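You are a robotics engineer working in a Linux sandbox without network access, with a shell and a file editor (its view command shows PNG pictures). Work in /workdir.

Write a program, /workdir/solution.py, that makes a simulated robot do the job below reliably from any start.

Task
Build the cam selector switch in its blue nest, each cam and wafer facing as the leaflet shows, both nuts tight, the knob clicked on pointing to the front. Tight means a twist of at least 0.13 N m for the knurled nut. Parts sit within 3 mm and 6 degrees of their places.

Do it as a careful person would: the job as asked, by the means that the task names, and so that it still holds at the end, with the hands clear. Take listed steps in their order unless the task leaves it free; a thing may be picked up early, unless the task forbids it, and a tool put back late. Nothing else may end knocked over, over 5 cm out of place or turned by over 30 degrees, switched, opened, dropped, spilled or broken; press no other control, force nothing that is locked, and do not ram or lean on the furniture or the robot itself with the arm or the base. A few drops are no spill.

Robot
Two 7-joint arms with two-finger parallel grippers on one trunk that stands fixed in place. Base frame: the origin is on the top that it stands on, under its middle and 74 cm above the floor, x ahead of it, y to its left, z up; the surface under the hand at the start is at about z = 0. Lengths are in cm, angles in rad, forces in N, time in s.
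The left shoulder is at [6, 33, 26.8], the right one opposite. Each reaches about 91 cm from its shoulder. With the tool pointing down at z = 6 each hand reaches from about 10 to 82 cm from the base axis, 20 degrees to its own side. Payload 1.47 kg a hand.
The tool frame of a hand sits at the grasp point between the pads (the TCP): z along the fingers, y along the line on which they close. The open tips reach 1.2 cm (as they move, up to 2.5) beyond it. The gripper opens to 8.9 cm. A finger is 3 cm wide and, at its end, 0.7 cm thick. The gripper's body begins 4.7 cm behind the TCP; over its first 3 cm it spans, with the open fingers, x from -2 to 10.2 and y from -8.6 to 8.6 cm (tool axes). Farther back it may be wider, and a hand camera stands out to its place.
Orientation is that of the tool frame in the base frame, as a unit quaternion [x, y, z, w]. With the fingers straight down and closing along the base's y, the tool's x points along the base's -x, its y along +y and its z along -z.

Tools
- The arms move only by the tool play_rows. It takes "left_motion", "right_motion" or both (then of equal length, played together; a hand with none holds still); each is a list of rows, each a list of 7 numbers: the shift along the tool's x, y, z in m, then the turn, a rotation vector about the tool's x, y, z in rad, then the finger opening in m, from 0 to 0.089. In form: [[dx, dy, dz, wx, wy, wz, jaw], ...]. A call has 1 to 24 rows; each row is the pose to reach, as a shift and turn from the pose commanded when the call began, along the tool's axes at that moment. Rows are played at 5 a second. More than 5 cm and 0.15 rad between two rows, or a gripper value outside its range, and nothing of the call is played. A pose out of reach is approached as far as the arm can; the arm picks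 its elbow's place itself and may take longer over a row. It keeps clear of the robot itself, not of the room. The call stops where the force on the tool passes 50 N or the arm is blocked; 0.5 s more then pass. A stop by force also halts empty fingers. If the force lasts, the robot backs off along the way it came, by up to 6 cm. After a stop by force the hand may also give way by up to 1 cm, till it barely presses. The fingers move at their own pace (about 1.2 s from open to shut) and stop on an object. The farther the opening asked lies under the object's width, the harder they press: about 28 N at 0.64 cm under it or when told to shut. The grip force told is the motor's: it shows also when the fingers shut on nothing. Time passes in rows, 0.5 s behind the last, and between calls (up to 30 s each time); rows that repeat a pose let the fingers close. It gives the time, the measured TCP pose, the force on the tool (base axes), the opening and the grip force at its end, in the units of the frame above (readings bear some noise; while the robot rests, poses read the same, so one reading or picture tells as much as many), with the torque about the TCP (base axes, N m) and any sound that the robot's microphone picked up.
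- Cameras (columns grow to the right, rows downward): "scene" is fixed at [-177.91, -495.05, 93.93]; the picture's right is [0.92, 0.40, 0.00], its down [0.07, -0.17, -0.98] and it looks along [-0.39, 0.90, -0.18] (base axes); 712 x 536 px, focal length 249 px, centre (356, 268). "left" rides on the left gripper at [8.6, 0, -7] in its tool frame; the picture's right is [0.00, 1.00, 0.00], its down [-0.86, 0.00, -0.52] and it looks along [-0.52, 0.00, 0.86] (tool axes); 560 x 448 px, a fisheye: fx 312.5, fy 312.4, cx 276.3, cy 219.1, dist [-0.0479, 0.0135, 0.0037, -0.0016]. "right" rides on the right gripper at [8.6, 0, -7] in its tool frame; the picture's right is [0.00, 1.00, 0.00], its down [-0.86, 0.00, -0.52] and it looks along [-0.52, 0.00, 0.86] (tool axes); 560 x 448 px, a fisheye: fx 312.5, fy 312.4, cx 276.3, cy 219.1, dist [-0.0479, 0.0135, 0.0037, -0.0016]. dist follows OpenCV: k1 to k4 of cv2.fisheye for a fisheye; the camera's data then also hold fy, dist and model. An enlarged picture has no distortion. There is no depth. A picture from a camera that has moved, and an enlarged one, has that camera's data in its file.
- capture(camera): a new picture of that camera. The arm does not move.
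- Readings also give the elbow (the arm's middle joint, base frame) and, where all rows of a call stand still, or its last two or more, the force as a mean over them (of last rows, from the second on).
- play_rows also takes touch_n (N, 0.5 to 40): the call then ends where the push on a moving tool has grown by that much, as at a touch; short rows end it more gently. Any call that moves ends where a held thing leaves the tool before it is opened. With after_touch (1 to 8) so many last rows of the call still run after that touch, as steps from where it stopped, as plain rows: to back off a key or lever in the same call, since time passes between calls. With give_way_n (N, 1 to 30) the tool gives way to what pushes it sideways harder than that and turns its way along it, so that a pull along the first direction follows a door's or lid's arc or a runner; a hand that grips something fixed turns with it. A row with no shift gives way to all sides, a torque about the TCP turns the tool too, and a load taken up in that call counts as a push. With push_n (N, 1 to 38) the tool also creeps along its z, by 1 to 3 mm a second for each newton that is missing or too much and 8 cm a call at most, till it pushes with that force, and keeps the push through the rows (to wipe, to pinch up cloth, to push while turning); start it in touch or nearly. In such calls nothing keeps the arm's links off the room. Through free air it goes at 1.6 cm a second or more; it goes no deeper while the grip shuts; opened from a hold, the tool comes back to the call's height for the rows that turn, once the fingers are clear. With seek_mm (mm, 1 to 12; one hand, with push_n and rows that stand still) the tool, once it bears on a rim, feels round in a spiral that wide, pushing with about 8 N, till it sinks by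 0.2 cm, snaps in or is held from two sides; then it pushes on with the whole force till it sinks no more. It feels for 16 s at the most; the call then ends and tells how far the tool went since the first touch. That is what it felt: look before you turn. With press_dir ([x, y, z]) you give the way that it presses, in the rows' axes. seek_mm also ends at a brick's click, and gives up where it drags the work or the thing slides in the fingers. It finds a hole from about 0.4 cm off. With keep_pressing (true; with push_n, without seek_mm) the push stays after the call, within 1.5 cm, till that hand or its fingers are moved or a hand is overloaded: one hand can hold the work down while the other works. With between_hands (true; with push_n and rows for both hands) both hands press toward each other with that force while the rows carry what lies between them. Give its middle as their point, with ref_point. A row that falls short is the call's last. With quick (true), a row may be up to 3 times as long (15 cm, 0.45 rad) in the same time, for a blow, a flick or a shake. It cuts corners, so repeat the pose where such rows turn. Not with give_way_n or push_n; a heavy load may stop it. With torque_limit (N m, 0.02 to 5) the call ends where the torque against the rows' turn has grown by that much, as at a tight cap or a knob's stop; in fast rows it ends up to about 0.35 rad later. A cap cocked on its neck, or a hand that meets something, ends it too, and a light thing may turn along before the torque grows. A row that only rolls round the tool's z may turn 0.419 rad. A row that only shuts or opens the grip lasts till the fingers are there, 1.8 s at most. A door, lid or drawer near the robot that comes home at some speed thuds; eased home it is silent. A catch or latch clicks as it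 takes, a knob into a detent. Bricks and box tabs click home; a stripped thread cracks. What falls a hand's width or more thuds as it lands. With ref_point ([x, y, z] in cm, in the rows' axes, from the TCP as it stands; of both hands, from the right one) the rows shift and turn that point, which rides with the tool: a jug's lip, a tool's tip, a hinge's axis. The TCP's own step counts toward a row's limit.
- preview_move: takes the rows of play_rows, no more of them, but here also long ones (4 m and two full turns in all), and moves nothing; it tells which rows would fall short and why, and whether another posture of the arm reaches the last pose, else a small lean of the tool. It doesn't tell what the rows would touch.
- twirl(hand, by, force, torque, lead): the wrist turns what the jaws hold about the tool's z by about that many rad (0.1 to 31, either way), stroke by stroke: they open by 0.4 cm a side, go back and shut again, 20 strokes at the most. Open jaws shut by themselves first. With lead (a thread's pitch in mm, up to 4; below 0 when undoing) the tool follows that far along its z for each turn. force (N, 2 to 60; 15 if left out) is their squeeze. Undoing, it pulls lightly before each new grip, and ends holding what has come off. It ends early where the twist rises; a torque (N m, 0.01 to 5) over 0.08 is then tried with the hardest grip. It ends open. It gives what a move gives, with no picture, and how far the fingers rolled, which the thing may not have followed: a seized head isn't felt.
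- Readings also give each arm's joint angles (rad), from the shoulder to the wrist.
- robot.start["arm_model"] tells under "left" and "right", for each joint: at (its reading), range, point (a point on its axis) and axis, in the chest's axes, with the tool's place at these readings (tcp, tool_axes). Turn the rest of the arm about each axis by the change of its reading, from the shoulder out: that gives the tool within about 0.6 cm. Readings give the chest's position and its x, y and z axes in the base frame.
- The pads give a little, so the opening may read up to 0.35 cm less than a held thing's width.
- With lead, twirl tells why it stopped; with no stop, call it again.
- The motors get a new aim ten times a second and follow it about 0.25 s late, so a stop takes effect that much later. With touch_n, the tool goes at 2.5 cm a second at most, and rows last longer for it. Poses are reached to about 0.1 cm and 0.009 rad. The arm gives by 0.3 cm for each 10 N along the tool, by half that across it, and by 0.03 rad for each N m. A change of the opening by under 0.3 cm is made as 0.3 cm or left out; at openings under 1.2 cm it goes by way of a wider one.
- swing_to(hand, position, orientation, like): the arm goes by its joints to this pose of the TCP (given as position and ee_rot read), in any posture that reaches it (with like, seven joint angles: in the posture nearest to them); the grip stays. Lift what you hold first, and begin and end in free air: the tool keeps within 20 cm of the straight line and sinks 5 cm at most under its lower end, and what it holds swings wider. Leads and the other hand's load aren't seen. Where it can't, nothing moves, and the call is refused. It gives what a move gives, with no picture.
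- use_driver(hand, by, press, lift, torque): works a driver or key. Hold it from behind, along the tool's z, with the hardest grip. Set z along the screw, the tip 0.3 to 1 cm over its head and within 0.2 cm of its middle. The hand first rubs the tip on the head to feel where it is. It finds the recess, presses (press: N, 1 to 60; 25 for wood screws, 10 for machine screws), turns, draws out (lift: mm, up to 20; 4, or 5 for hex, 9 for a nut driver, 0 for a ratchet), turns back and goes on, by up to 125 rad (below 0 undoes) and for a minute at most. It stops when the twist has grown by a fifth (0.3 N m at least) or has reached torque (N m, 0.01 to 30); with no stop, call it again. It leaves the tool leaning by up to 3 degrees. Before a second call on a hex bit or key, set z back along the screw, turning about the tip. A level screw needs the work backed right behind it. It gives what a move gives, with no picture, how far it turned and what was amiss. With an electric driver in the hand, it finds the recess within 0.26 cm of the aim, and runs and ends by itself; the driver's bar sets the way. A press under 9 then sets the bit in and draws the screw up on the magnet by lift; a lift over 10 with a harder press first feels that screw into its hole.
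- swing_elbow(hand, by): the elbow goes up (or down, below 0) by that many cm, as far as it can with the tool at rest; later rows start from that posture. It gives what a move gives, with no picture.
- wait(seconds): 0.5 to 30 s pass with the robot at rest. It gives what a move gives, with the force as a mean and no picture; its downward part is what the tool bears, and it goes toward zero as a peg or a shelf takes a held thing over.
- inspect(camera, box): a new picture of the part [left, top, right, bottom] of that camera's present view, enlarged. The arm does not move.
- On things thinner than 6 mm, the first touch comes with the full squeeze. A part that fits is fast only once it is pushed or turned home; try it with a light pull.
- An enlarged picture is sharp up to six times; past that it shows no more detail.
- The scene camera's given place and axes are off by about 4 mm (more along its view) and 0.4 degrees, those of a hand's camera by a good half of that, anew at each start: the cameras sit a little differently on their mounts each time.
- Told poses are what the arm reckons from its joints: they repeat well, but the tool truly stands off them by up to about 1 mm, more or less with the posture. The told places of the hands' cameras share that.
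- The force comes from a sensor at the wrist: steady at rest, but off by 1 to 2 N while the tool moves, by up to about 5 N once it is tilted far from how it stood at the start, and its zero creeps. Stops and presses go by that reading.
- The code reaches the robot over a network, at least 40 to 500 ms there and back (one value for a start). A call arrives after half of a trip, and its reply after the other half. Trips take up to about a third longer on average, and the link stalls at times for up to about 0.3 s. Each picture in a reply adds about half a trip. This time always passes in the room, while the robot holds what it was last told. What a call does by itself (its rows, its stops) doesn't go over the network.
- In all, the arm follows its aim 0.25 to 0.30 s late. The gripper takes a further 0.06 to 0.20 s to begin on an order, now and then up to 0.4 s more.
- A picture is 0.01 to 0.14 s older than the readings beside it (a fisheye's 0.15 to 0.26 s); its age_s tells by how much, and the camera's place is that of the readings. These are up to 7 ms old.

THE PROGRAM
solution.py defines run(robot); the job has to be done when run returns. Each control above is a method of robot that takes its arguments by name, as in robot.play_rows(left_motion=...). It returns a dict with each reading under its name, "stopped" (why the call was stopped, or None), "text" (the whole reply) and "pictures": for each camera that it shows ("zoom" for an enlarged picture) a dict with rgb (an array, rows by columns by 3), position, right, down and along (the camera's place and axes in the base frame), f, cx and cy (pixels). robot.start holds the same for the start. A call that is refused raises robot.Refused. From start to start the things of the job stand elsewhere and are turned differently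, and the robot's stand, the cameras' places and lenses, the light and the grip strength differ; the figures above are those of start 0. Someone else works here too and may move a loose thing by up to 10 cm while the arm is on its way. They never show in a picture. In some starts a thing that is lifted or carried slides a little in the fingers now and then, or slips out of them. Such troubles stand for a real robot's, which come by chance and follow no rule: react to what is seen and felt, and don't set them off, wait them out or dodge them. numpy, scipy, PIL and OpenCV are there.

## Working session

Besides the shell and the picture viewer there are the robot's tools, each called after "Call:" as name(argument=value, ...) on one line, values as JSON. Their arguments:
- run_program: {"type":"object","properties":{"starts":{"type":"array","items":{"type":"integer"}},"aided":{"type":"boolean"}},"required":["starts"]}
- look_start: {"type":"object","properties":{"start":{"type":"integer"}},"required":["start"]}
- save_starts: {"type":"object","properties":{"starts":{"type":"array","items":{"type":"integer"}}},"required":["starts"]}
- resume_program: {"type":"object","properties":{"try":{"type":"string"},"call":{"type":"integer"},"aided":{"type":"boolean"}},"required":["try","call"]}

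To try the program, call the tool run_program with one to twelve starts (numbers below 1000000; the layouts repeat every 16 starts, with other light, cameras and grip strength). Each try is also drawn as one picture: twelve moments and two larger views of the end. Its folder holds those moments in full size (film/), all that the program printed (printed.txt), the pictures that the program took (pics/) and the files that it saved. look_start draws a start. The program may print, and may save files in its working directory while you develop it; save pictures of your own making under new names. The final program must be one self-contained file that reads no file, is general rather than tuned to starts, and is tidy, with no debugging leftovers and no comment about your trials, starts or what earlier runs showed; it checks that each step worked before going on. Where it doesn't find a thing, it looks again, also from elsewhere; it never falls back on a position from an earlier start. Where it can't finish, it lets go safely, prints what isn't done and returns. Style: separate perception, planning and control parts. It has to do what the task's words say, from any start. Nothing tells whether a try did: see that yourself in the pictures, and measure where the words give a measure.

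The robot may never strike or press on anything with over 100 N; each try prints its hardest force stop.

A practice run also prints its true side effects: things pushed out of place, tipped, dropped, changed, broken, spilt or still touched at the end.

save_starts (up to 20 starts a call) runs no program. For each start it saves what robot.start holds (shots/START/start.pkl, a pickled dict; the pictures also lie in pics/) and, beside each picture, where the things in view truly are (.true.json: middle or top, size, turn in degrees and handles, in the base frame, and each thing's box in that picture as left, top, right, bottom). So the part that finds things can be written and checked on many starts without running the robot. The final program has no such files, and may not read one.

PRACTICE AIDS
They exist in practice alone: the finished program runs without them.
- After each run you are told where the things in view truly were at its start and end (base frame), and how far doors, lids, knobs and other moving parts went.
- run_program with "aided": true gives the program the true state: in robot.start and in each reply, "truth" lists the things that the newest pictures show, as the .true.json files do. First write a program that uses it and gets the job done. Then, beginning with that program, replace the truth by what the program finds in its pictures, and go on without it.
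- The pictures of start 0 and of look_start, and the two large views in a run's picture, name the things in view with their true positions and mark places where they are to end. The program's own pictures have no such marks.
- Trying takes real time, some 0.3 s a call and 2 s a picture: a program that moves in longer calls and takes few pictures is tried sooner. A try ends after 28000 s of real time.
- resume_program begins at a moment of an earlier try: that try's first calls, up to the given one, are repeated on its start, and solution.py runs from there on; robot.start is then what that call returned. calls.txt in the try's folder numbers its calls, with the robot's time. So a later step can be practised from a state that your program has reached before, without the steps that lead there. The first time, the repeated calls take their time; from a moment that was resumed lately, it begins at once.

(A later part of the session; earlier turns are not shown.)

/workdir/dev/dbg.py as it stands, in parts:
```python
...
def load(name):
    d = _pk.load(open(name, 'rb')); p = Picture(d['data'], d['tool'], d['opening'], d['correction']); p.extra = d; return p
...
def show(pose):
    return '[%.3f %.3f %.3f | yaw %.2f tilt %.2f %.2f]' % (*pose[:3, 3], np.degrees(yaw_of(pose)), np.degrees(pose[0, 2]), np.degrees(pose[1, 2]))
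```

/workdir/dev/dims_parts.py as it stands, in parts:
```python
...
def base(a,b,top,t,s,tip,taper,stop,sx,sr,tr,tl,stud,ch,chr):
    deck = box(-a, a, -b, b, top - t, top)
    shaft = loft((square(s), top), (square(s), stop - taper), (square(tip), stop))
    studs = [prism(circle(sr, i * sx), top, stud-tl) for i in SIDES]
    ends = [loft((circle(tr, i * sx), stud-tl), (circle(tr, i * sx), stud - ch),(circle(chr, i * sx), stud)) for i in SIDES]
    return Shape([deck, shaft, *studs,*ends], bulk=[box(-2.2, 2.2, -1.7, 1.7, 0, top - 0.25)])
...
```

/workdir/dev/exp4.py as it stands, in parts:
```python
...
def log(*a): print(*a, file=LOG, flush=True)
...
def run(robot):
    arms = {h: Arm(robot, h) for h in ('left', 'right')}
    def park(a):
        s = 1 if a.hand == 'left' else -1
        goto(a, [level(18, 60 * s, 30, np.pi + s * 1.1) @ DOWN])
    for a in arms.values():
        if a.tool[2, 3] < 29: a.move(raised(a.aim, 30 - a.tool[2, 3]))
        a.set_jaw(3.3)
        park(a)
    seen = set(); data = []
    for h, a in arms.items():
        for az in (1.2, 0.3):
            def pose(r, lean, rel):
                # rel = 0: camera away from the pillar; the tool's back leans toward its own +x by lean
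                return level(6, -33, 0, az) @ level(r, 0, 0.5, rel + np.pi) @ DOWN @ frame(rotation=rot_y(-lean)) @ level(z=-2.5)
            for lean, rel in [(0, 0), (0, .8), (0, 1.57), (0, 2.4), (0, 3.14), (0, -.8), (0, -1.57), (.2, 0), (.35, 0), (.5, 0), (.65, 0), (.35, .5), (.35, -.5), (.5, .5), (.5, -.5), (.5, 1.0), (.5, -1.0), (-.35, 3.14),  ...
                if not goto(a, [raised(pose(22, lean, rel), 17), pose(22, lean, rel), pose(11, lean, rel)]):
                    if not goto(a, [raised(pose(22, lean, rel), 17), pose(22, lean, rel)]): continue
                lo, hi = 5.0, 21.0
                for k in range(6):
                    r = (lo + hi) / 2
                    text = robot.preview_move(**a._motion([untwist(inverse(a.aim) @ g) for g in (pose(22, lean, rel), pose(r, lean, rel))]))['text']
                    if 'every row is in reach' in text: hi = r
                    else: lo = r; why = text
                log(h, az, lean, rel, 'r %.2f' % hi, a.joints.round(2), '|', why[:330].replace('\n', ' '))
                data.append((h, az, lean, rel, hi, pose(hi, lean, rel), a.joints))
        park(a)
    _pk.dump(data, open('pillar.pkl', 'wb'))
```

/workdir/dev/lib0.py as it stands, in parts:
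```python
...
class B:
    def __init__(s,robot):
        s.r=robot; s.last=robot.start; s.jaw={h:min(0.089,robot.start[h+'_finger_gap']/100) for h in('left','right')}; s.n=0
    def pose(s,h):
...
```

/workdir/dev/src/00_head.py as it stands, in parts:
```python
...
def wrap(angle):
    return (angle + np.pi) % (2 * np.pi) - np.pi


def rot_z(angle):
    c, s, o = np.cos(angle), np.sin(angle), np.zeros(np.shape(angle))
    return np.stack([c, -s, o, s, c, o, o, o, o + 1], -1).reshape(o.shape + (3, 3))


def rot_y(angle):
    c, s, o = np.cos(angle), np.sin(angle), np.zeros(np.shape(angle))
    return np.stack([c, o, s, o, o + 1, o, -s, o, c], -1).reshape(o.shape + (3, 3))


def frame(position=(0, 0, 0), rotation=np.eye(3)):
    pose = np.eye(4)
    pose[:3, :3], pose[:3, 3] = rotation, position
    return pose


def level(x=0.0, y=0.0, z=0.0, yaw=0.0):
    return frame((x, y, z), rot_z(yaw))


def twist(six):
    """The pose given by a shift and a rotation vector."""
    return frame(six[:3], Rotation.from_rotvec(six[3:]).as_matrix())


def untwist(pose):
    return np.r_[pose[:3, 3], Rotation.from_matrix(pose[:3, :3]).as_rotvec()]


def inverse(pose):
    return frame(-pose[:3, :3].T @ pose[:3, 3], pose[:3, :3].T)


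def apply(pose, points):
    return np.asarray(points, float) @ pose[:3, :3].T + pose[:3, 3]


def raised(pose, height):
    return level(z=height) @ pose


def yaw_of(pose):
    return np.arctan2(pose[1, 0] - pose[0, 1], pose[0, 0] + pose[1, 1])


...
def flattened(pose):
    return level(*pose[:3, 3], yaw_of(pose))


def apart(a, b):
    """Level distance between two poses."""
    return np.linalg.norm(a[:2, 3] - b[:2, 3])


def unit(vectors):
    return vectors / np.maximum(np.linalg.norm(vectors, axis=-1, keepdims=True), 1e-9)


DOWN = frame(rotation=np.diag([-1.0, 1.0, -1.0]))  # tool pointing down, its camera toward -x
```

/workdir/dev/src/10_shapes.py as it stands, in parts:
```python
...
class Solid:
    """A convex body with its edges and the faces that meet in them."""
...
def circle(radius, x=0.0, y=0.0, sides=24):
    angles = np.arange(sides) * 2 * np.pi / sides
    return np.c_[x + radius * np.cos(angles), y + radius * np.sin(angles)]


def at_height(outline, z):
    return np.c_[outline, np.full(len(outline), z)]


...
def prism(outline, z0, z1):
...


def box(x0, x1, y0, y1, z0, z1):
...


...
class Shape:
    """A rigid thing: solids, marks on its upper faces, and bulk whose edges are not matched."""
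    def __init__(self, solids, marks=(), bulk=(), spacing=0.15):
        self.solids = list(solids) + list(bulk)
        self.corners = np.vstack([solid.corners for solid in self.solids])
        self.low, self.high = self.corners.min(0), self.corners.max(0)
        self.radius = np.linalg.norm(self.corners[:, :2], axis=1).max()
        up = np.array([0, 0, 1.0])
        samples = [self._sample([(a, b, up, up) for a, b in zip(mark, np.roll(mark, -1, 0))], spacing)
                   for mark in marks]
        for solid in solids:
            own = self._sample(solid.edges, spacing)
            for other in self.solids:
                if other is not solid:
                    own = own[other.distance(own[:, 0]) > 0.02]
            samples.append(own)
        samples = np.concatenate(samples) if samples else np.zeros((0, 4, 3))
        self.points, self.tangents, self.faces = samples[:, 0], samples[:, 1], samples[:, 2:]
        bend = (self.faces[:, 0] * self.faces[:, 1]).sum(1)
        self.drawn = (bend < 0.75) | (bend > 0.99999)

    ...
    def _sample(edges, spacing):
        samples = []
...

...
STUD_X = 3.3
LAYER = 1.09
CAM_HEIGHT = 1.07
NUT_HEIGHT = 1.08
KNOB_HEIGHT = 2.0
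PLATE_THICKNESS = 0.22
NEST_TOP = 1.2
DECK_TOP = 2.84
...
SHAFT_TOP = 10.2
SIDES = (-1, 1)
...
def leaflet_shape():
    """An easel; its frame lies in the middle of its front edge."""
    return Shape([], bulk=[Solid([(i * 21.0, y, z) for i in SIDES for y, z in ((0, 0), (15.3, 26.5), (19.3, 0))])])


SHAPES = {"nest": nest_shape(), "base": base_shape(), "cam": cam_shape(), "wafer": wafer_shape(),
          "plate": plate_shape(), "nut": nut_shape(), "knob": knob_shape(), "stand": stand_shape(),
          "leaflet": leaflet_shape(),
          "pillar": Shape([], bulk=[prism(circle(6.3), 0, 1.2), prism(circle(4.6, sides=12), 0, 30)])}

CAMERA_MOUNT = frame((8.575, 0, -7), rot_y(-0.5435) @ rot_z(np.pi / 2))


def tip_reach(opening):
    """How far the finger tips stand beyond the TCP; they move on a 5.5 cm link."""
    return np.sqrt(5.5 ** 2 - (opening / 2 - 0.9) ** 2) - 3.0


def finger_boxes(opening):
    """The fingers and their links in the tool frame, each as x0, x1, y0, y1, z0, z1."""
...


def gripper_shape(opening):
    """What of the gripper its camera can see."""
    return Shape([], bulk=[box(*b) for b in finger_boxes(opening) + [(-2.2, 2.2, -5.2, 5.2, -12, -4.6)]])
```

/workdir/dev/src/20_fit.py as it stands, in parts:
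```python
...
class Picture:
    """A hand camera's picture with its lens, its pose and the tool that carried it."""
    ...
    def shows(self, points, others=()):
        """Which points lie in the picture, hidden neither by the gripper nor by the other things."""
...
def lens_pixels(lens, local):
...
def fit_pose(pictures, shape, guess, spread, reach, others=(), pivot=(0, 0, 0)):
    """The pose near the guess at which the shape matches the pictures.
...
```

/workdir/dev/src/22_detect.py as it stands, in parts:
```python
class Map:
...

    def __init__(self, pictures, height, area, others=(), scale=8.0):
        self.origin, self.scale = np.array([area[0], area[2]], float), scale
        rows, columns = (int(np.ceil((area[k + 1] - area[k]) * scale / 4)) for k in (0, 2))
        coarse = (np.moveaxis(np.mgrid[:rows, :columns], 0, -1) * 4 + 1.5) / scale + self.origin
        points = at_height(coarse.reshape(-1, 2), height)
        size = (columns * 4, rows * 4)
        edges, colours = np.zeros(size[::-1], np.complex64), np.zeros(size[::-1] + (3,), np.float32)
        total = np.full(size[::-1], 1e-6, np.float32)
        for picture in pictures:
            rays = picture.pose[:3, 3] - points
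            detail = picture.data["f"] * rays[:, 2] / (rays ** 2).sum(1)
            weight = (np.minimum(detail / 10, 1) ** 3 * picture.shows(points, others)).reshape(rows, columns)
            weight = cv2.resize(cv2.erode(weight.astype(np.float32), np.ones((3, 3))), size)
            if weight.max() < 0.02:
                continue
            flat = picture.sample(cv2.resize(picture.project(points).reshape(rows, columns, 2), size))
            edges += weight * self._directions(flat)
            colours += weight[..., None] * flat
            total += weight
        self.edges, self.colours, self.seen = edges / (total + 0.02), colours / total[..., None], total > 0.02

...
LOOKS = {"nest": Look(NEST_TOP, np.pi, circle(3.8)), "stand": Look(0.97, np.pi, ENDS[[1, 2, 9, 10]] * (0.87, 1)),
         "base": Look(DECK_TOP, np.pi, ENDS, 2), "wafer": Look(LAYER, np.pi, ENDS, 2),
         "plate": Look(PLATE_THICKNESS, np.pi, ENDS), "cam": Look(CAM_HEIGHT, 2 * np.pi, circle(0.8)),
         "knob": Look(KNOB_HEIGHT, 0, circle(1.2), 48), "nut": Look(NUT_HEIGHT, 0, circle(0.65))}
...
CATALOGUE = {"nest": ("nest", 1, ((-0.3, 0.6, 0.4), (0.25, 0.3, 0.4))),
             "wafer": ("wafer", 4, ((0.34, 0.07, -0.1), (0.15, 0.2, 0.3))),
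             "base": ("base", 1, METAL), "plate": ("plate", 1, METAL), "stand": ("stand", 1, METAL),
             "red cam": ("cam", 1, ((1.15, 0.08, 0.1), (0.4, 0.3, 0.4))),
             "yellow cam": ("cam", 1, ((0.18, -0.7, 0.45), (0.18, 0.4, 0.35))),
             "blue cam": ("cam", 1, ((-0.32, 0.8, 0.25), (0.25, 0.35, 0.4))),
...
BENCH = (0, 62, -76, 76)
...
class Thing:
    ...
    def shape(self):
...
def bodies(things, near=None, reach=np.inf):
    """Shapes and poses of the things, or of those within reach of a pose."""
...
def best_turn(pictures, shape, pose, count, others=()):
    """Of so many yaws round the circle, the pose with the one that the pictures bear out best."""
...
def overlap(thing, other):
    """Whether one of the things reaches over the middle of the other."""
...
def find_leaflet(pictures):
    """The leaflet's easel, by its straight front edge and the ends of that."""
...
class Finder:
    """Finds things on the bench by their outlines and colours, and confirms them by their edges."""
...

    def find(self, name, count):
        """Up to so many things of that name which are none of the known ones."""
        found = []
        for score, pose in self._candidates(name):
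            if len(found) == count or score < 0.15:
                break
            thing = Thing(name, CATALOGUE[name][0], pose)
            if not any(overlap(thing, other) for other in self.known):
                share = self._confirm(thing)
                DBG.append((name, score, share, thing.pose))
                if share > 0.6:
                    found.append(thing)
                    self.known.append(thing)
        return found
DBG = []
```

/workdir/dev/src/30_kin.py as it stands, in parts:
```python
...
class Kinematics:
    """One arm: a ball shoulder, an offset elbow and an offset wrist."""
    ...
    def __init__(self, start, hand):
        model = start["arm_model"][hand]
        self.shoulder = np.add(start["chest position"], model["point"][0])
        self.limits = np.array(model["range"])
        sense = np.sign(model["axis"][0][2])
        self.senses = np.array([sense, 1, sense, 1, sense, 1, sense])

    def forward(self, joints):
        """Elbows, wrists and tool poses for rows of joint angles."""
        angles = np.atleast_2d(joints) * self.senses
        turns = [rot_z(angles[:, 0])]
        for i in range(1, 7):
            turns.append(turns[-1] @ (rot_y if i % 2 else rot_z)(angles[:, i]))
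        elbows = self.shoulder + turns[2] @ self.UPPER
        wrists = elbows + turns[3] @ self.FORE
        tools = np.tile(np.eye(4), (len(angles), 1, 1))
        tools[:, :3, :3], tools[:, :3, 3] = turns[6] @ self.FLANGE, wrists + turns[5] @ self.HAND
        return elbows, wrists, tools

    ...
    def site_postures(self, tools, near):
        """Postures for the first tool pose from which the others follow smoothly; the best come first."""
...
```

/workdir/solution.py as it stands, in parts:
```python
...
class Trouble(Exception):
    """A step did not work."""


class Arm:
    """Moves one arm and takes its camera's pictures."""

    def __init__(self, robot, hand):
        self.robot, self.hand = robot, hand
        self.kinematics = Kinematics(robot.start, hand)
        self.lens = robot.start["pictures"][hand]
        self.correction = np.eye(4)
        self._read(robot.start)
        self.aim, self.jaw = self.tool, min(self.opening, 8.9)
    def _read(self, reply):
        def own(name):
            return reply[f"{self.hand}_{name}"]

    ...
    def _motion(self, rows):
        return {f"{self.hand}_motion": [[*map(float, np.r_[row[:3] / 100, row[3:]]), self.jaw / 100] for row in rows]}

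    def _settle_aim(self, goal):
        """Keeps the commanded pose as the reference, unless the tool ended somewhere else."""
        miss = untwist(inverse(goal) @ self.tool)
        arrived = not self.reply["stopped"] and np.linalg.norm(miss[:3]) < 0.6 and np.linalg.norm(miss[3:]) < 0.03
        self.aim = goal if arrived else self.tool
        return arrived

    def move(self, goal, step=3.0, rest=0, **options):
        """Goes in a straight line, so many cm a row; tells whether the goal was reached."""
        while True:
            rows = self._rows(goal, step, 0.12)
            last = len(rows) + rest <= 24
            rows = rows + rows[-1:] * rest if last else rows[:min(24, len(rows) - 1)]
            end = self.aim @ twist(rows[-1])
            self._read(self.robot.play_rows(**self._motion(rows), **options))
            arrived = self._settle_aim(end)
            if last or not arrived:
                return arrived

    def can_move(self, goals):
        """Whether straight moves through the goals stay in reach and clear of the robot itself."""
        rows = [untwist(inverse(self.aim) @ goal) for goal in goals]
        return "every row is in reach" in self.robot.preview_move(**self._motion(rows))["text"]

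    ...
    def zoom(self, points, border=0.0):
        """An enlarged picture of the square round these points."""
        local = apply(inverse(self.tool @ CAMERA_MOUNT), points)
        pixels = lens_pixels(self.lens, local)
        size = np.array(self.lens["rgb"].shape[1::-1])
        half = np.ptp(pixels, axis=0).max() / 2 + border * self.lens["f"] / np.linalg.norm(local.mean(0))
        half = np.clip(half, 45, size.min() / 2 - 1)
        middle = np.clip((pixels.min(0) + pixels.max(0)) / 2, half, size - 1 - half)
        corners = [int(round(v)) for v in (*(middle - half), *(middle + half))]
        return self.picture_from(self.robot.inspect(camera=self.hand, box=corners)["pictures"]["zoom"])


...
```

```bash
cd /workdir; python3 - <<'E'
p='dev/src/10_shapes.py'
s=open(p).read()
s=s.replace('''        up = np.array([0, 0, 1.0])
''','''        cloud = np.vstack([self._sample(solid.edges, spacing)[:, 0] for solid in self.solids] + [self.corners])
        self.cloud = cloud[np.unique((cloud / spacing).round(), axis=0, return_index=True)[1]]
        up = np.array([0, 0, 1.0])
''')
s=s.replace('''    return Shape([], bulk=[Solid([(i * 21.0, y, z) for i in SIDES for y, z in ((0, 0), (15.3, 26.5), (19.3, 0))])])
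''','''    easel = Solid([(i * 21.0, y, z) for i in SIDES for y, z in ((0, 0), (15.3, 26.5), (19.3, 0))])
    return Shape([], bulk=[easel], spacing=0.5)
''')
s=s.replace('''prism(circle(4.6, sides=12), 0, 30)])}''','''prism(circle(4.6, sides=12), 0, 30)], spacing=0.5)}''')
s=s.replace('''    return Shape([], bulk=[box(*b) for b in finger_boxes(opening) + [(-2.2, 2.2, -5.2, 5.2, -12, -4.6)]])
''','''    return Shape([], bulk=[box(*b) for b in finger_boxes(opening) + [PALM]], spacing=9.0)
''')
s=s.replace('''CAMERA_MOUNT = frame((8.575, 0, -7), rot_y(-0.5435) @ rot_z(np.pi / 2))
''','''CAMERA_MOUNT = frame((8.575, 0, -7), rot_y(-0.5435) @ rot_z(np.pi / 2))
PALM = (-2.2, 2.2, -5.2, 5.2, -12, -4.7)
CAMERA_BOX = (2.0, 10.3, -4.0, 4.0, -12, -4.7)
WRIST_BOX = (-5.0, 5.0, -7.0, 7.0, -20, -8.0)
WIDEST = 8.9
''')
open(p,'w').write(s)
p='dev/src/22_detect.py'
s=open(p).read()
s=s.replace("                DBG.append((name, score, share, thing.pose))\n","                log('   candidate', name, '%.2f %.2f' % (score, share), show(thing.pose))  # DBG\n").replace("DBG = []\n","")
s=s.replace('''    def find(self, name, count):
        """Up to so many things of that name which are none of the known ones."""''','''    def find(self, name, count, ruled_out=()):
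        """Up to so many things of that name which are none of the known ones."""''')
s=s.replace("if not any(overlap(thing, other) for other in self.known):","if not any(overlap(thing, other) for other in [*self.known, *ruled_out]):")
s=s.replace("if len(found) == count or score < 0.15:","if len(found) >= count or score < 0.15:")
open(p,'w').write(s)
E
cat > dev/src/24_scene.py <<'E'
def fit_lying(pictures, thing, others):
    """A close fit of a loose thing: flat on the bench or, if that matches less well, resting on something."""
    look = LOOKS[thing.kind]
    turn = 0.15 * bool(look.period or look.turns > 1)
    flat = level(*thing.pose[:2, 3], 0, yaw_of(thing.pose))
    fit = fit_pose(pictures, thing.shape, flat, (0.5, 0.5, 0.06, 0, 0, turn), 0.7, others)
    if fit.share < 0.85:
        leaning = fit_pose(pictures, thing.shape, thing.pose, (0.5, 0.5, 0.4, 0.1, 0.1, turn), 0.7, others)
        if leaning.share > fit.share + 0.1:
            fit = leaning
    turned = best_turn(pictures, thing.shape, fit.pose, look.turns, others)
    if abs(wrap(yaw_of(turned) - yaw_of(fit.pose))) > 0.1:
        fit = fit_pose(pictures, thing.shape, turned, (0.1, 0.1, 0.06, 0, 0, turn), 0.3, others)
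    return fit


def fit_held(picture, thing, hold, others):
    """A fit of the thing in the fingers; hold is the tool's pose in its frame as last known."""
    pivot = apply(hold, (0, 0, tip_reach(picture.opening) - 0.4))
    turn = 0.08 * (thing.kind != "nut")
    guess = picture.tool @ inverse(hold)
    fit = fit_pose([picture], thing.shape, guess, (0.15, 0.15, 0.1, 0.02, 0.02, turn), 0.4, others, pivot)
    if fit.share < 0.85:
        slid = fit_pose([picture], thing.shape, guess, (0.5, 0.5, 0.4, 0.15, 0.15, 2 * turn), 1.0, others, pivot)
        if slid.share > fit.share + 0.08:
            return slid
    return fit


class Scene:
    """What stands where: the fixed things, the loose parts, and the parts that are built in."""

    def __init__(self, shoulders):
        self.fixed = [Thing("pillar", "pillar", level(*place[:2])) for place in (*shoulders, (0, 0))]
        self.loose, self.built, self.ruled_out = [], [], []

    @property
    def things(self):
        return self.fixed + self.loose + self.built

    def named(self, name):
        return [thing for thing in self.things if thing.name == name]

    def besides(self, *things):
        return [thing for thing in self.things if thing not in things]

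    def find_furniture(self, pictures):
        """Adds the leaflet and the nest, whose front is the long side that faces the robot."""
        if not self.named("leaflet"):
            self.fixed += filter(None, [find_leaflet(pictures)])
        if not self.named("nest"):
            for nest in Finder(pictures, BENCH, self.things).find("nest", 1):
                facing = np.cos(yaw_of(nest.pose) + np.pi / 2) > 0
                nest.pose = level(*nest.pose[:2, 3], 0, yaw_of(nest.pose) + np.pi * (not facing))
                self.fixed.append(nest)
        return bool(self.named("leaflet") and self.named("nest"))

    def find_parts(self, pictures, area=BENCH):
        """Finds the loose parts in the area anew, as far as the pictures show it."""
        def in_view(thing):
            x, y = thing.pose[:2, 3]
            reach, others = thing.shape.radius, bodies(self.fixed + self.built)
            inside = area[0] + reach < x < area[1] - reach and area[2] + reach < y < area[3] - reach
            corners = apply(thing.pose, thing.shape.corners)
            return inside and any(picture.shows(corners, others).mean() > 0.9 for picture in pictures)

        self.loose = [thing for thing in self.loose if not in_view(thing)]
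        finder = Finder(pictures, area, self.things)
        for name, (_, count, _) in CATALOGUE.items():
            if len(self.named(name)) < count:
                found = finder.find(name, count - len(self.named(name)), [t for t in self.ruled_out if t.name == name])
                (self.fixed if name == "stand" else self.loose).extend(found)

    def move_switch(self, base_pose):
        """Takes a new measurement of the base for all that is built on it."""
        change = base_pose @ inverse(self.built[0].pose)
        for thing in self.built:
            thing.pose = change @ thing.pose


E
cat > dev/src/32_plan.py <<'E'
@dataclass
class Step:
    """One picture of the leaflet: a part and its seat, in the frame of the nest (the base) or of the base."""
    name: str
    seat: np.ndarray
    turns: int = 1             # in how many yaws round the circle it may go on


PLATE_SEAT = DECK_TOP + 4 * LAYER
STEPS = [Step("base", level(z=NEST_TOP))]
for layer, (colour, lobe) in enumerate([("red", -0.5), ("yellow", 1.0), ("blue", 0.5), ("green", 0.0)]):
    STEPS += [Step(f"{colour} cam", level(z=DECK_TOP + layer * LAYER, yaw=lobe * np.pi)),
              Step("wafer", level(z=DECK_TOP + layer * LAYER))]
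STEPS += [Step("plate", level(z=PLATE_SEAT), 2),
          *[Step("nut", level(i * STUD_X, 0, PLATE_SEAT + PLATE_THICKNESS), 8) for i in SIDES],
          Step("knob", level(z=PLATE_SEAT + 1.42))]

TRANSIT = 20.0                 # the TCP's height between places


@dataclass(eq=False)
class Grasp:
    hold: np.ndarray           # the tool's pose in the part's frame
    width: float
    lean: float
    cost: float

    @property
    def opening(self):
        return min(max(self.width + 1.0, 2.0), WIDEST)

    @property
    def release(self):
        return min(max(self.width + 0.5, 1.6), WIDEST)


# By kind: the band of heights where the pads may bear, and the grips as (yaw in degrees, cost).
# At yaw 0 the fingers close along the part's y.
GRIPS = {"base": (SHAFT_TOP - 2.8, SHAFT_TOP - 0.3, [(0, 0)]),
         "cam": (0, CAM_HEIGHT, [(i * a, 0) for i in SIDES for a in (7.5, 22.5, 30)] + [(90, 4)]),
         "wafer": (0, LAYER, [(0, 0), (90, 5)]),
         "plate": (0, 0.83, [(0, 0)]),
         "nut": (0.15, NUT_HEIGHT, [(a, 0) for a in range(0, 180, 30)]),
         "knob": (0.4, KNOB_HEIGHT, [(90 + a, abs(a) / 60) for a in range(-50, 51, 25)])}


def grasps_of(kind):
    """The ways to take a kind of part, upright or leaning, in the middle of the pads or off it."""
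    floor, top, grips = GRIPS[kind]
    grasps = []
    for (degrees, cost), half_turn in itertools.product(grips, (0, np.pi)):
        yaw = np.radians(degrees) + half_turn
        points = SHAPES[kind].cloud @ rot_z(yaw)
        across = points[(np.abs(points[:, 0]) < 1.5) & (points[:, 2] > floor), 1]
        width, middle = np.ptp(across), (across.min() + across.max()) / 2
        for lean, shift, tips in itertools.product((0, 0.1, -0.1, 0.2, -0.2, 0.3, -0.3, 0.4, 0.5),
                                                   (0, 0.45, -0.45, 0.9, -0.9), (0.2, 0.4)):
            height = floor + tips + 1.5 * abs(np.sin(lean)) - shift * np.sin(lean)
            hold = (level(yaw=yaw) @ level(0, middle, height) @ DOWN @ frame(rotation=rot_y(-lean))
                    @ level(-shift, 0, -tip_reach(width)))
            if top - height > 0.3:
                shallow = 6 * max(0, 0.8 - (top - height))
                grasps.append(Grasp(hold, width, lean, cost + shallow + 2 * tips + 15 * abs(lean) + 3 * abs(shift)))
    return sorted(grasps, key=lambda grasp: grasp.cost)


GRASPS = {kind: grasps_of(kind) for kind in GRIPS}


def backed(tool, distance):
    return tool @ level(z=-distance)


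def at_transit(tool):
    """The tool drawn back along its own axis to the height for travelling."""
    return backed(tool, max(0.0, TRANSIT - tool[2, 3]) / max(-tool[2, 2], 0.5))


class Room:
    """The space that the gripper takes as it comes in along its axis and closes or opens."""

    def __init__(self, width, opening):
        fingers = np.c_[finger_boxes(width), finger_boxes(opening)].reshape(-1, 2, 3, 2)
        others = np.reshape([PALM, CAMERA_BOX, WRIST_BOX], (-1, 3, 2))
        self.low = np.r_[fingers.min((1, 3)), others.min(2)]
        self.high = np.r_[fingers.max((1, 3)), others.max(2)]
        self.low[:, 2] = -22.0
        self.corners = np.array([corner for low, high in zip(self.low, self.high)
                                 for corner in itertools.product(*zip(low, high))])

    def distance(self, tool, thing):
        points = apply(inverse(tool) @ thing.pose, thing.shape.cloud)[:, None]
        outside = np.maximum(self.low - points, points - self.high)
        gaps = np.linalg.norm(np.maximum(outside, 0), axis=2) + np.minimum(outside.max(2), 0)
        gap = min(gaps.min(), thing.shape.distance(apply(inverse(thing.pose) @ tool, self.corners)).min())
        return gap - 1.0 * (thing.kind == "leaflet")

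    def nearest(self, tool, things):
        """The least distance to the bench and the things, and the thing at that distance."""
        gaps = [(apply(tool, self.corners)[:, 2].min() + 0.25, None)]
        for thing in things:
            reach = 8 + 1.8 * (thing.pose[2, 3] + thing.shape.high[2] > tool[2, 3]) * 6
            if apart(tool, thing.pose) < reach + thing.shape.radius:
                gaps.append((self.distance(tool, thing), thing))
        return min(gaps, key=lambda gap: gap[0])


def crowding(tool, pillars):
    """The cost of bringing the wrist near the arms' pillars."""
    nearest = min(apart(backed(tool, 24.7), pillar.pose) for pillar in pillars)
    return np.inf if nearest < 15.3 else 3 * max(0.0, 17.8 - nearest)


def release_height(room, tool, things):
    """How far above its pose the tool has to stay to let go clear of the things, and the gap it then has."""
    for lift in np.arange(0, 1.01, 0.1):
        gap = room.nearest(raised(tool, lift), things)[0]
        if gap > 0.12:
            return lift, gap
    return None, 0.0


@dataclass
class Transfer:
    hand: str
    part: Thing
    grasp: Grasp
    target: np.ndarray
    cost: float


class Planner:
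    """Chooses the arm, the grasp and the way for each move of a part."""

    def __init__(self, scene, arms):
        self.scene, self.arms = scene, arms
        self.failed = []       # (hand, tool pose) of grasps that the arm could not get to

    def _reach_cost(self, arm, pick, place):
        if any(hand == arm.hand and np.abs(tool - pick).max() < 0.06 for hand, tool in self.failed):
            return np.inf
        start = arm.kinematics.site_postures([at_transit(pick), pick], arm.joints)
        if not start:
            return np.inf
        end = arm.kinematics.site_postures([raised(place, TRANSIT - place[2, 3]), place], start[0][1])
        return start[0][0] + end[0][0] + 0.7 * arm.parked if end else np.inf

    def transfer(self, part, targets, steepest=1.0):
        """The best way to bring the part to one of the target poses, or None."""
        others, pillars, best = self.scene.besides(part), self.scene.fixed[:2], None
        for grasp in GRASPS[part.kind]:
            if best and grasp.cost > best.cost - 2:
                break
            pick = part.pose @ grasp.hold
            cost = grasp.cost + crowding(pick, pillars)
            if abs(grasp.lean) > steepest or cost > (best.cost if best else 99):
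                continue
            gap = Room(grasp.width, grasp.opening).nearest(pick, others)[0]
            if gap < 0.08:
                continue
            for target in targets:
                place = target @ grasp.hold
                lift, last_gap = release_height(Room(grasp.width, grasp.release), place, others)
                if lift is None:
                    continue
                tight = 12 * (max(0, 0.4 - gap) + max(0, 0.4 - last_gap)) + 5 * lift + crowding(place, pillars)
                for arm in self.arms:
                    total = cost + tight + self._reach_cost(arm, pick, raised(place, lift))
                    if total < (best.cost if best else np.inf):
                        best = Transfer(arm.hand, part, grasp, target, total)
        return best

    def free_places(self, part, near):
        """Poses for the part on an open spot of the bench, the nearest to a pose."""
        points = at_height(np.mgrid[20:42:1.5, -48:48.1:1.5].reshape(2, -1).T, 0.1)
        room = np.min([thing.shape.distance(apply(inverse(flattened(thing.pose)), points) * (1, 1, 0) + (0, 0, 0.1))
                       - 10 * (thing.kind == "pillar") - 3 * (thing.kind in ("base", "leaflet"))
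                       for thing in self.scene.besides(part)], axis=0) - part.shape.radius
        cost = 10 * np.maximum(4 - room, 0) + np.linalg.norm(points[:, :2] - near[:2, 3], axis=1)
        cost += 20 * (np.linalg.norm(points[:, :2] - near[:2, 3], axis=1) < 4)
        return [level(*points[cost.argmin(), :2], 0, yaw_of(near) + k * np.pi / 4) for k in (0, 1, -1, 2, -2, 3, -3, 4)]

    def in_the_way(self, part):
        """The loose things that keep the fingers from the part."""
        nearest = [Room(grasp.width, grasp.opening).nearest(part.pose @ grasp.hold, self.scene.besides(part))
                   for grasp in GRASPS[part.kind][:24]]
        return list(dict.fromkeys(thing for gap, thing in nearest if gap < 0.1 and thing in self.scene.loose))


def swing_is_clear(kinematics, start, end, outline, things):
    """Whether the hand and its load, given as points in the tool frame, stay clear as the joints run evenly."""
    _, wrists, tools = kinematics.forward(np.linspace(start, end, 20))
    path = tools[:, :3, 3]
    along = unit(path[-1] - path[0])
    nearest = path[0] + np.clip((path - path[0]) @ along, 0, np.linalg.norm(path[-1] - path[0]))[:, None] * along
    if np.linalg.norm(path - nearest, axis=1).max() > 19 or path[:, 2].min() < min(path[[0, -1], 2]) - 4.5:
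        return False
    points = np.vstack([apply(tool, outline) for tool in tools])
    for thing in things:
        if thing.kind == "leaflet":
            back = inverse(thing.pose)
            gap = min(thing.shape.distance(apply(back, points)).min(), thing.shape.distance(apply(back, wrists)).min() - 6)
            if gap < 2:
                return False
        elif thing.kind == "base":
            over = np.linalg.norm(points[:, :2] - thing.pose[:2, 3], axis=1) < 8
            if (points[over, 2] < thing.pose[2, 3] + SHAFT_TOP + 2).any():
                return False
    return points[:, 2].min() > 5


E
cat > dev/src/40_arm.py <<'E'
# ======================================================================================
# Control
# ======================================================================================


class Trouble(Exception):
    """A step did not work."""


class Arm:
    """Moves one arm and takes its camera's pictures."""

    def __init__(self, robot, hand):
        self.robot, self.hand, self.side = robot, hand, 1 if hand == "left" else -1
        self.kinematics = Kinematics(robot.start, hand)
        self.lens = robot.start["pictures"][hand]
        self.correction = np.eye(4)
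        self.parked = False
        self.load, self.hold = None, None      # the thing in the fingers, and the tool's pose in its frame
        self._read(robot.start)
        self.aim, self.jaw = self.tool, min(self.opening, WIDEST)

    def _read(self, reply):
        def own(name):
            return reply[f"{self.hand}_{name}"]

        self.reply = reply
        self.tool = frame(own("position"), Rotation.from_quat(own("ee_rot")).as_matrix())
        self.joints, self.force = np.array(own("joint angles")), np.array(own("force"))
        self.opening = own("finger_gap")

    def _rows(self, goal, step):
        six = untwist(inverse(self.aim) @ goal)
        count = max(1, int(np.ceil(max(np.linalg.norm(six[:3]) / step, np.linalg.norm(six[3:]) / 0.12))))
        return [six * (k + 1) / count for k in range(count)]

    def _motion(self, rows):
        return {f"{self.hand}_motion": [[*map(float, np.r_[row[:3] / 100, row[3:]]), self.jaw / 100] for row in rows]}

    def _settle_aim(self, goal):
        """Keeps the commanded pose as the reference, unless the tool ended somewhere else."""
        miss = untwist(inverse(goal) @ self.tool)
        arrived = not self.reply["stopped"] and np.linalg.norm(miss[:3]) < 0.6 and np.linalg.norm(miss[3:]) < 0.03
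        log('    ', self.hand[0], 't %.1f' % self.reply['clock'], show(self.tool), 'miss', miss[:3], 'F', self.force, 'gap', self.opening, self.reply['stopped'] or '', self.reply['text'][self.reply['text'].find('sound'):][:80] if 'sound' in self.reply['text'] else '')  # DBG
        self.aim = goal if arrived else self.tool
        return arrived

    def move(self, goal, step=3.0, rest=0, **options):
        """Goes in a straight line, so many cm a row; tells whether the goal was reached."""
        while True:
            rows = self._rows(goal, step)
            last = len(rows) + rest <= 24
            rows = rows + rows[-1:] * rest if last else rows[:min(24, len(rows) - 1)]
            end = self.aim @ twist(rows[-1])
            self._read(self.robot.play_rows(**self._motion(rows), **options))
            arrived = self._settle_aim(end)
            if last or not arrived:
                return arrived

    def can_move(self, goals):
        """Whether straight moves through the goals stay in reach and clear of the robot itself."""
        rows = [untwist(inverse(self.aim) @ goal) for goal in goals]
        text = self.robot.preview_move(**self._motion(rows))["text"]
        if "every row is in reach" not in text: log('     preview', text[:300])  # DBG
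        return "every row is in reach" in text

    def swing(self, goal, joints):
        self.parked = False
        try:
            self._read(self.robot.swing_to(
                hand=self.hand, position=goal[:3, 3].tolist(), like=list(map(float, joints)),
                orientation=Rotation.from_matrix(goal[:3, :3]).as_quat().tolist()))
        except self.robot.Refused:
            log('     swing refused', show(goal), joints)  # DBG
            return False
        log('     swing', joints, 'off', np.abs(joints - self.joints).max().round(2))  # DBG
        return self._settle_aim(goal)

    def _routes(self, goal, posture, things):
        """Chains of clear swings to the posture: straight there, or by way of poses higher up and at the side."""
        outline = Room(0, self.opening).corners
        if self.load:
            outline = np.r_[outline, apply(inverse(self.hold), self.load.shape.corners)]

        def clear(start, end):
            return swing_is_clear(self.kinematics, start, end, outline, things)

        if clear(self.joints, posture):
            yield [(goal, posture)]
        ways = [raised(self.aim, 10), raised(goal, 10), self.rest_pose, level(28, 15 * self.side, 34, np.pi) @ DOWN]
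        stops = [(way, joints) for way in ways for _, joints in self.kinematics.site_postures([way], posture)]
        firsts = [stop for stop in stops if clear(self.joints, stop[1])]
        lasts = [stop for stop in stops if clear(stop[1], posture)]
        chains = [[a] if a is b else [a, b] for a in firsts for b in lasts if a is b or clear(a[1], b[1])]
        chains.sort(key=lambda chain: len(chain) + np.abs(np.diff([self.joints, *(j for _, j in chain), posture], axis=0)).sum())
        if chains:
            yield chains[0] + [(goal, posture)]

    def travel(self, goals, things):
        """Swings to the first pose, in a posture from which straight moves lead on through the others."""
        for _, posture in self.kinematics.site_postures(goals, self.joints):
            for route in self._routes(goals[0], posture, things):
                if all(self.swing(*stop) for stop in route):
                    if len(goals) == 1 or self.can_move(goals[1:]):
                        return True
                    break
                if self.reply["stopped"]:
                    return False
        return False

    @property
    def rest_pose(self):
        return level(18, 60 * self.side, 30, np.pi + 1.1 * self.side) @ DOWN

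    def rise(self, height=TRANSIT):
        """Draws the hand back along its axis to that height."""
        if self.aim[2, 3] < height - 0.5:
            self.move(backed(self.aim, (height - self.aim[2, 3]) / max(-self.aim[2, 2], 0.5)))

    def set_jaw(self, opening):
        self.jaw = float(np.clip(opening, 0, WIDEST))
        self.move(self.aim, rest=2)

    def twirl(self, angle, **options):
        self._read(self.robot.twirl(hand=self.hand, by=angle, **options))
        log('     twirl', self.reply['text'][:700].replace('\n', ' | '))  # DBG
        self.aim, self.jaw = self.tool, self.opening
        return self.reply["text"]

    def picture_from(self, data):
        return Picture(data, self.tool, self.opening, self.correction)

    def look(self):
        return self.picture_from(self.robot.capture(camera=self.hand)["pictures"][self.hand])

    def zoom(self, points, border):
        """An enlarged picture of the square round these points."""
        local = apply(inverse(self.tool @ CAMERA_MOUNT @ self.correction), points)
        pixels = lens_pixels(self.lens, local)
        size = np.array(self.lens["rgb"].shape[1::-1])
        half = np.ptp(pixels, axis=0).max() / 2 + border * self.lens["f"] / np.linalg.norm(local.mean(0))
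        half = np.clip(half, 45, size.min() / 2 - 1)
        middle = np.clip((pixels.min(0) + pixels.max(0)) / 2, half, size - 1 - half)
        corners = [int(round(v)) for v in (*(middle - half), *(middle + half))]
        return self.picture_from(self.robot.inspect(camera=self.hand, box=corners)["pictures"]["zoom"])


E
python3 - <<'E'
p='/workdir/dev/src/30_kin.py'
s=open(p).read()
print(s[-300:])
E
grep -n "Control" dev/src/*.py; sed -n 1,12p runs/012_start27/calls.txt | cut -c1-300
```

```text
ump > 1.1)
        cost = cost + 0.15 * np.abs(first - near).sum(1)
        chosen = []
        for i in np.argsort(cost):
            if cost[i] < 14 and all(np.abs(first[i] - other).max() > 0.7 for _, other in chosen):
                chosen.append((cost[i], first[i]))
        return chosen[:4]



dev/src/40_arm.py:2:# Control
1 3.5 s swing_to
2 6.7 s swing_to
3 8.5 s swing_to
4 9.5 s play_rows
5 9.8 s capture
6 11.7 s swing_to
7 12.7 s play_rows
8 13.0 s capture
9 16.3 s swing_to
10 17.3 s play_rows
11 17.5 s capture
12 22.4 s swing_to
```

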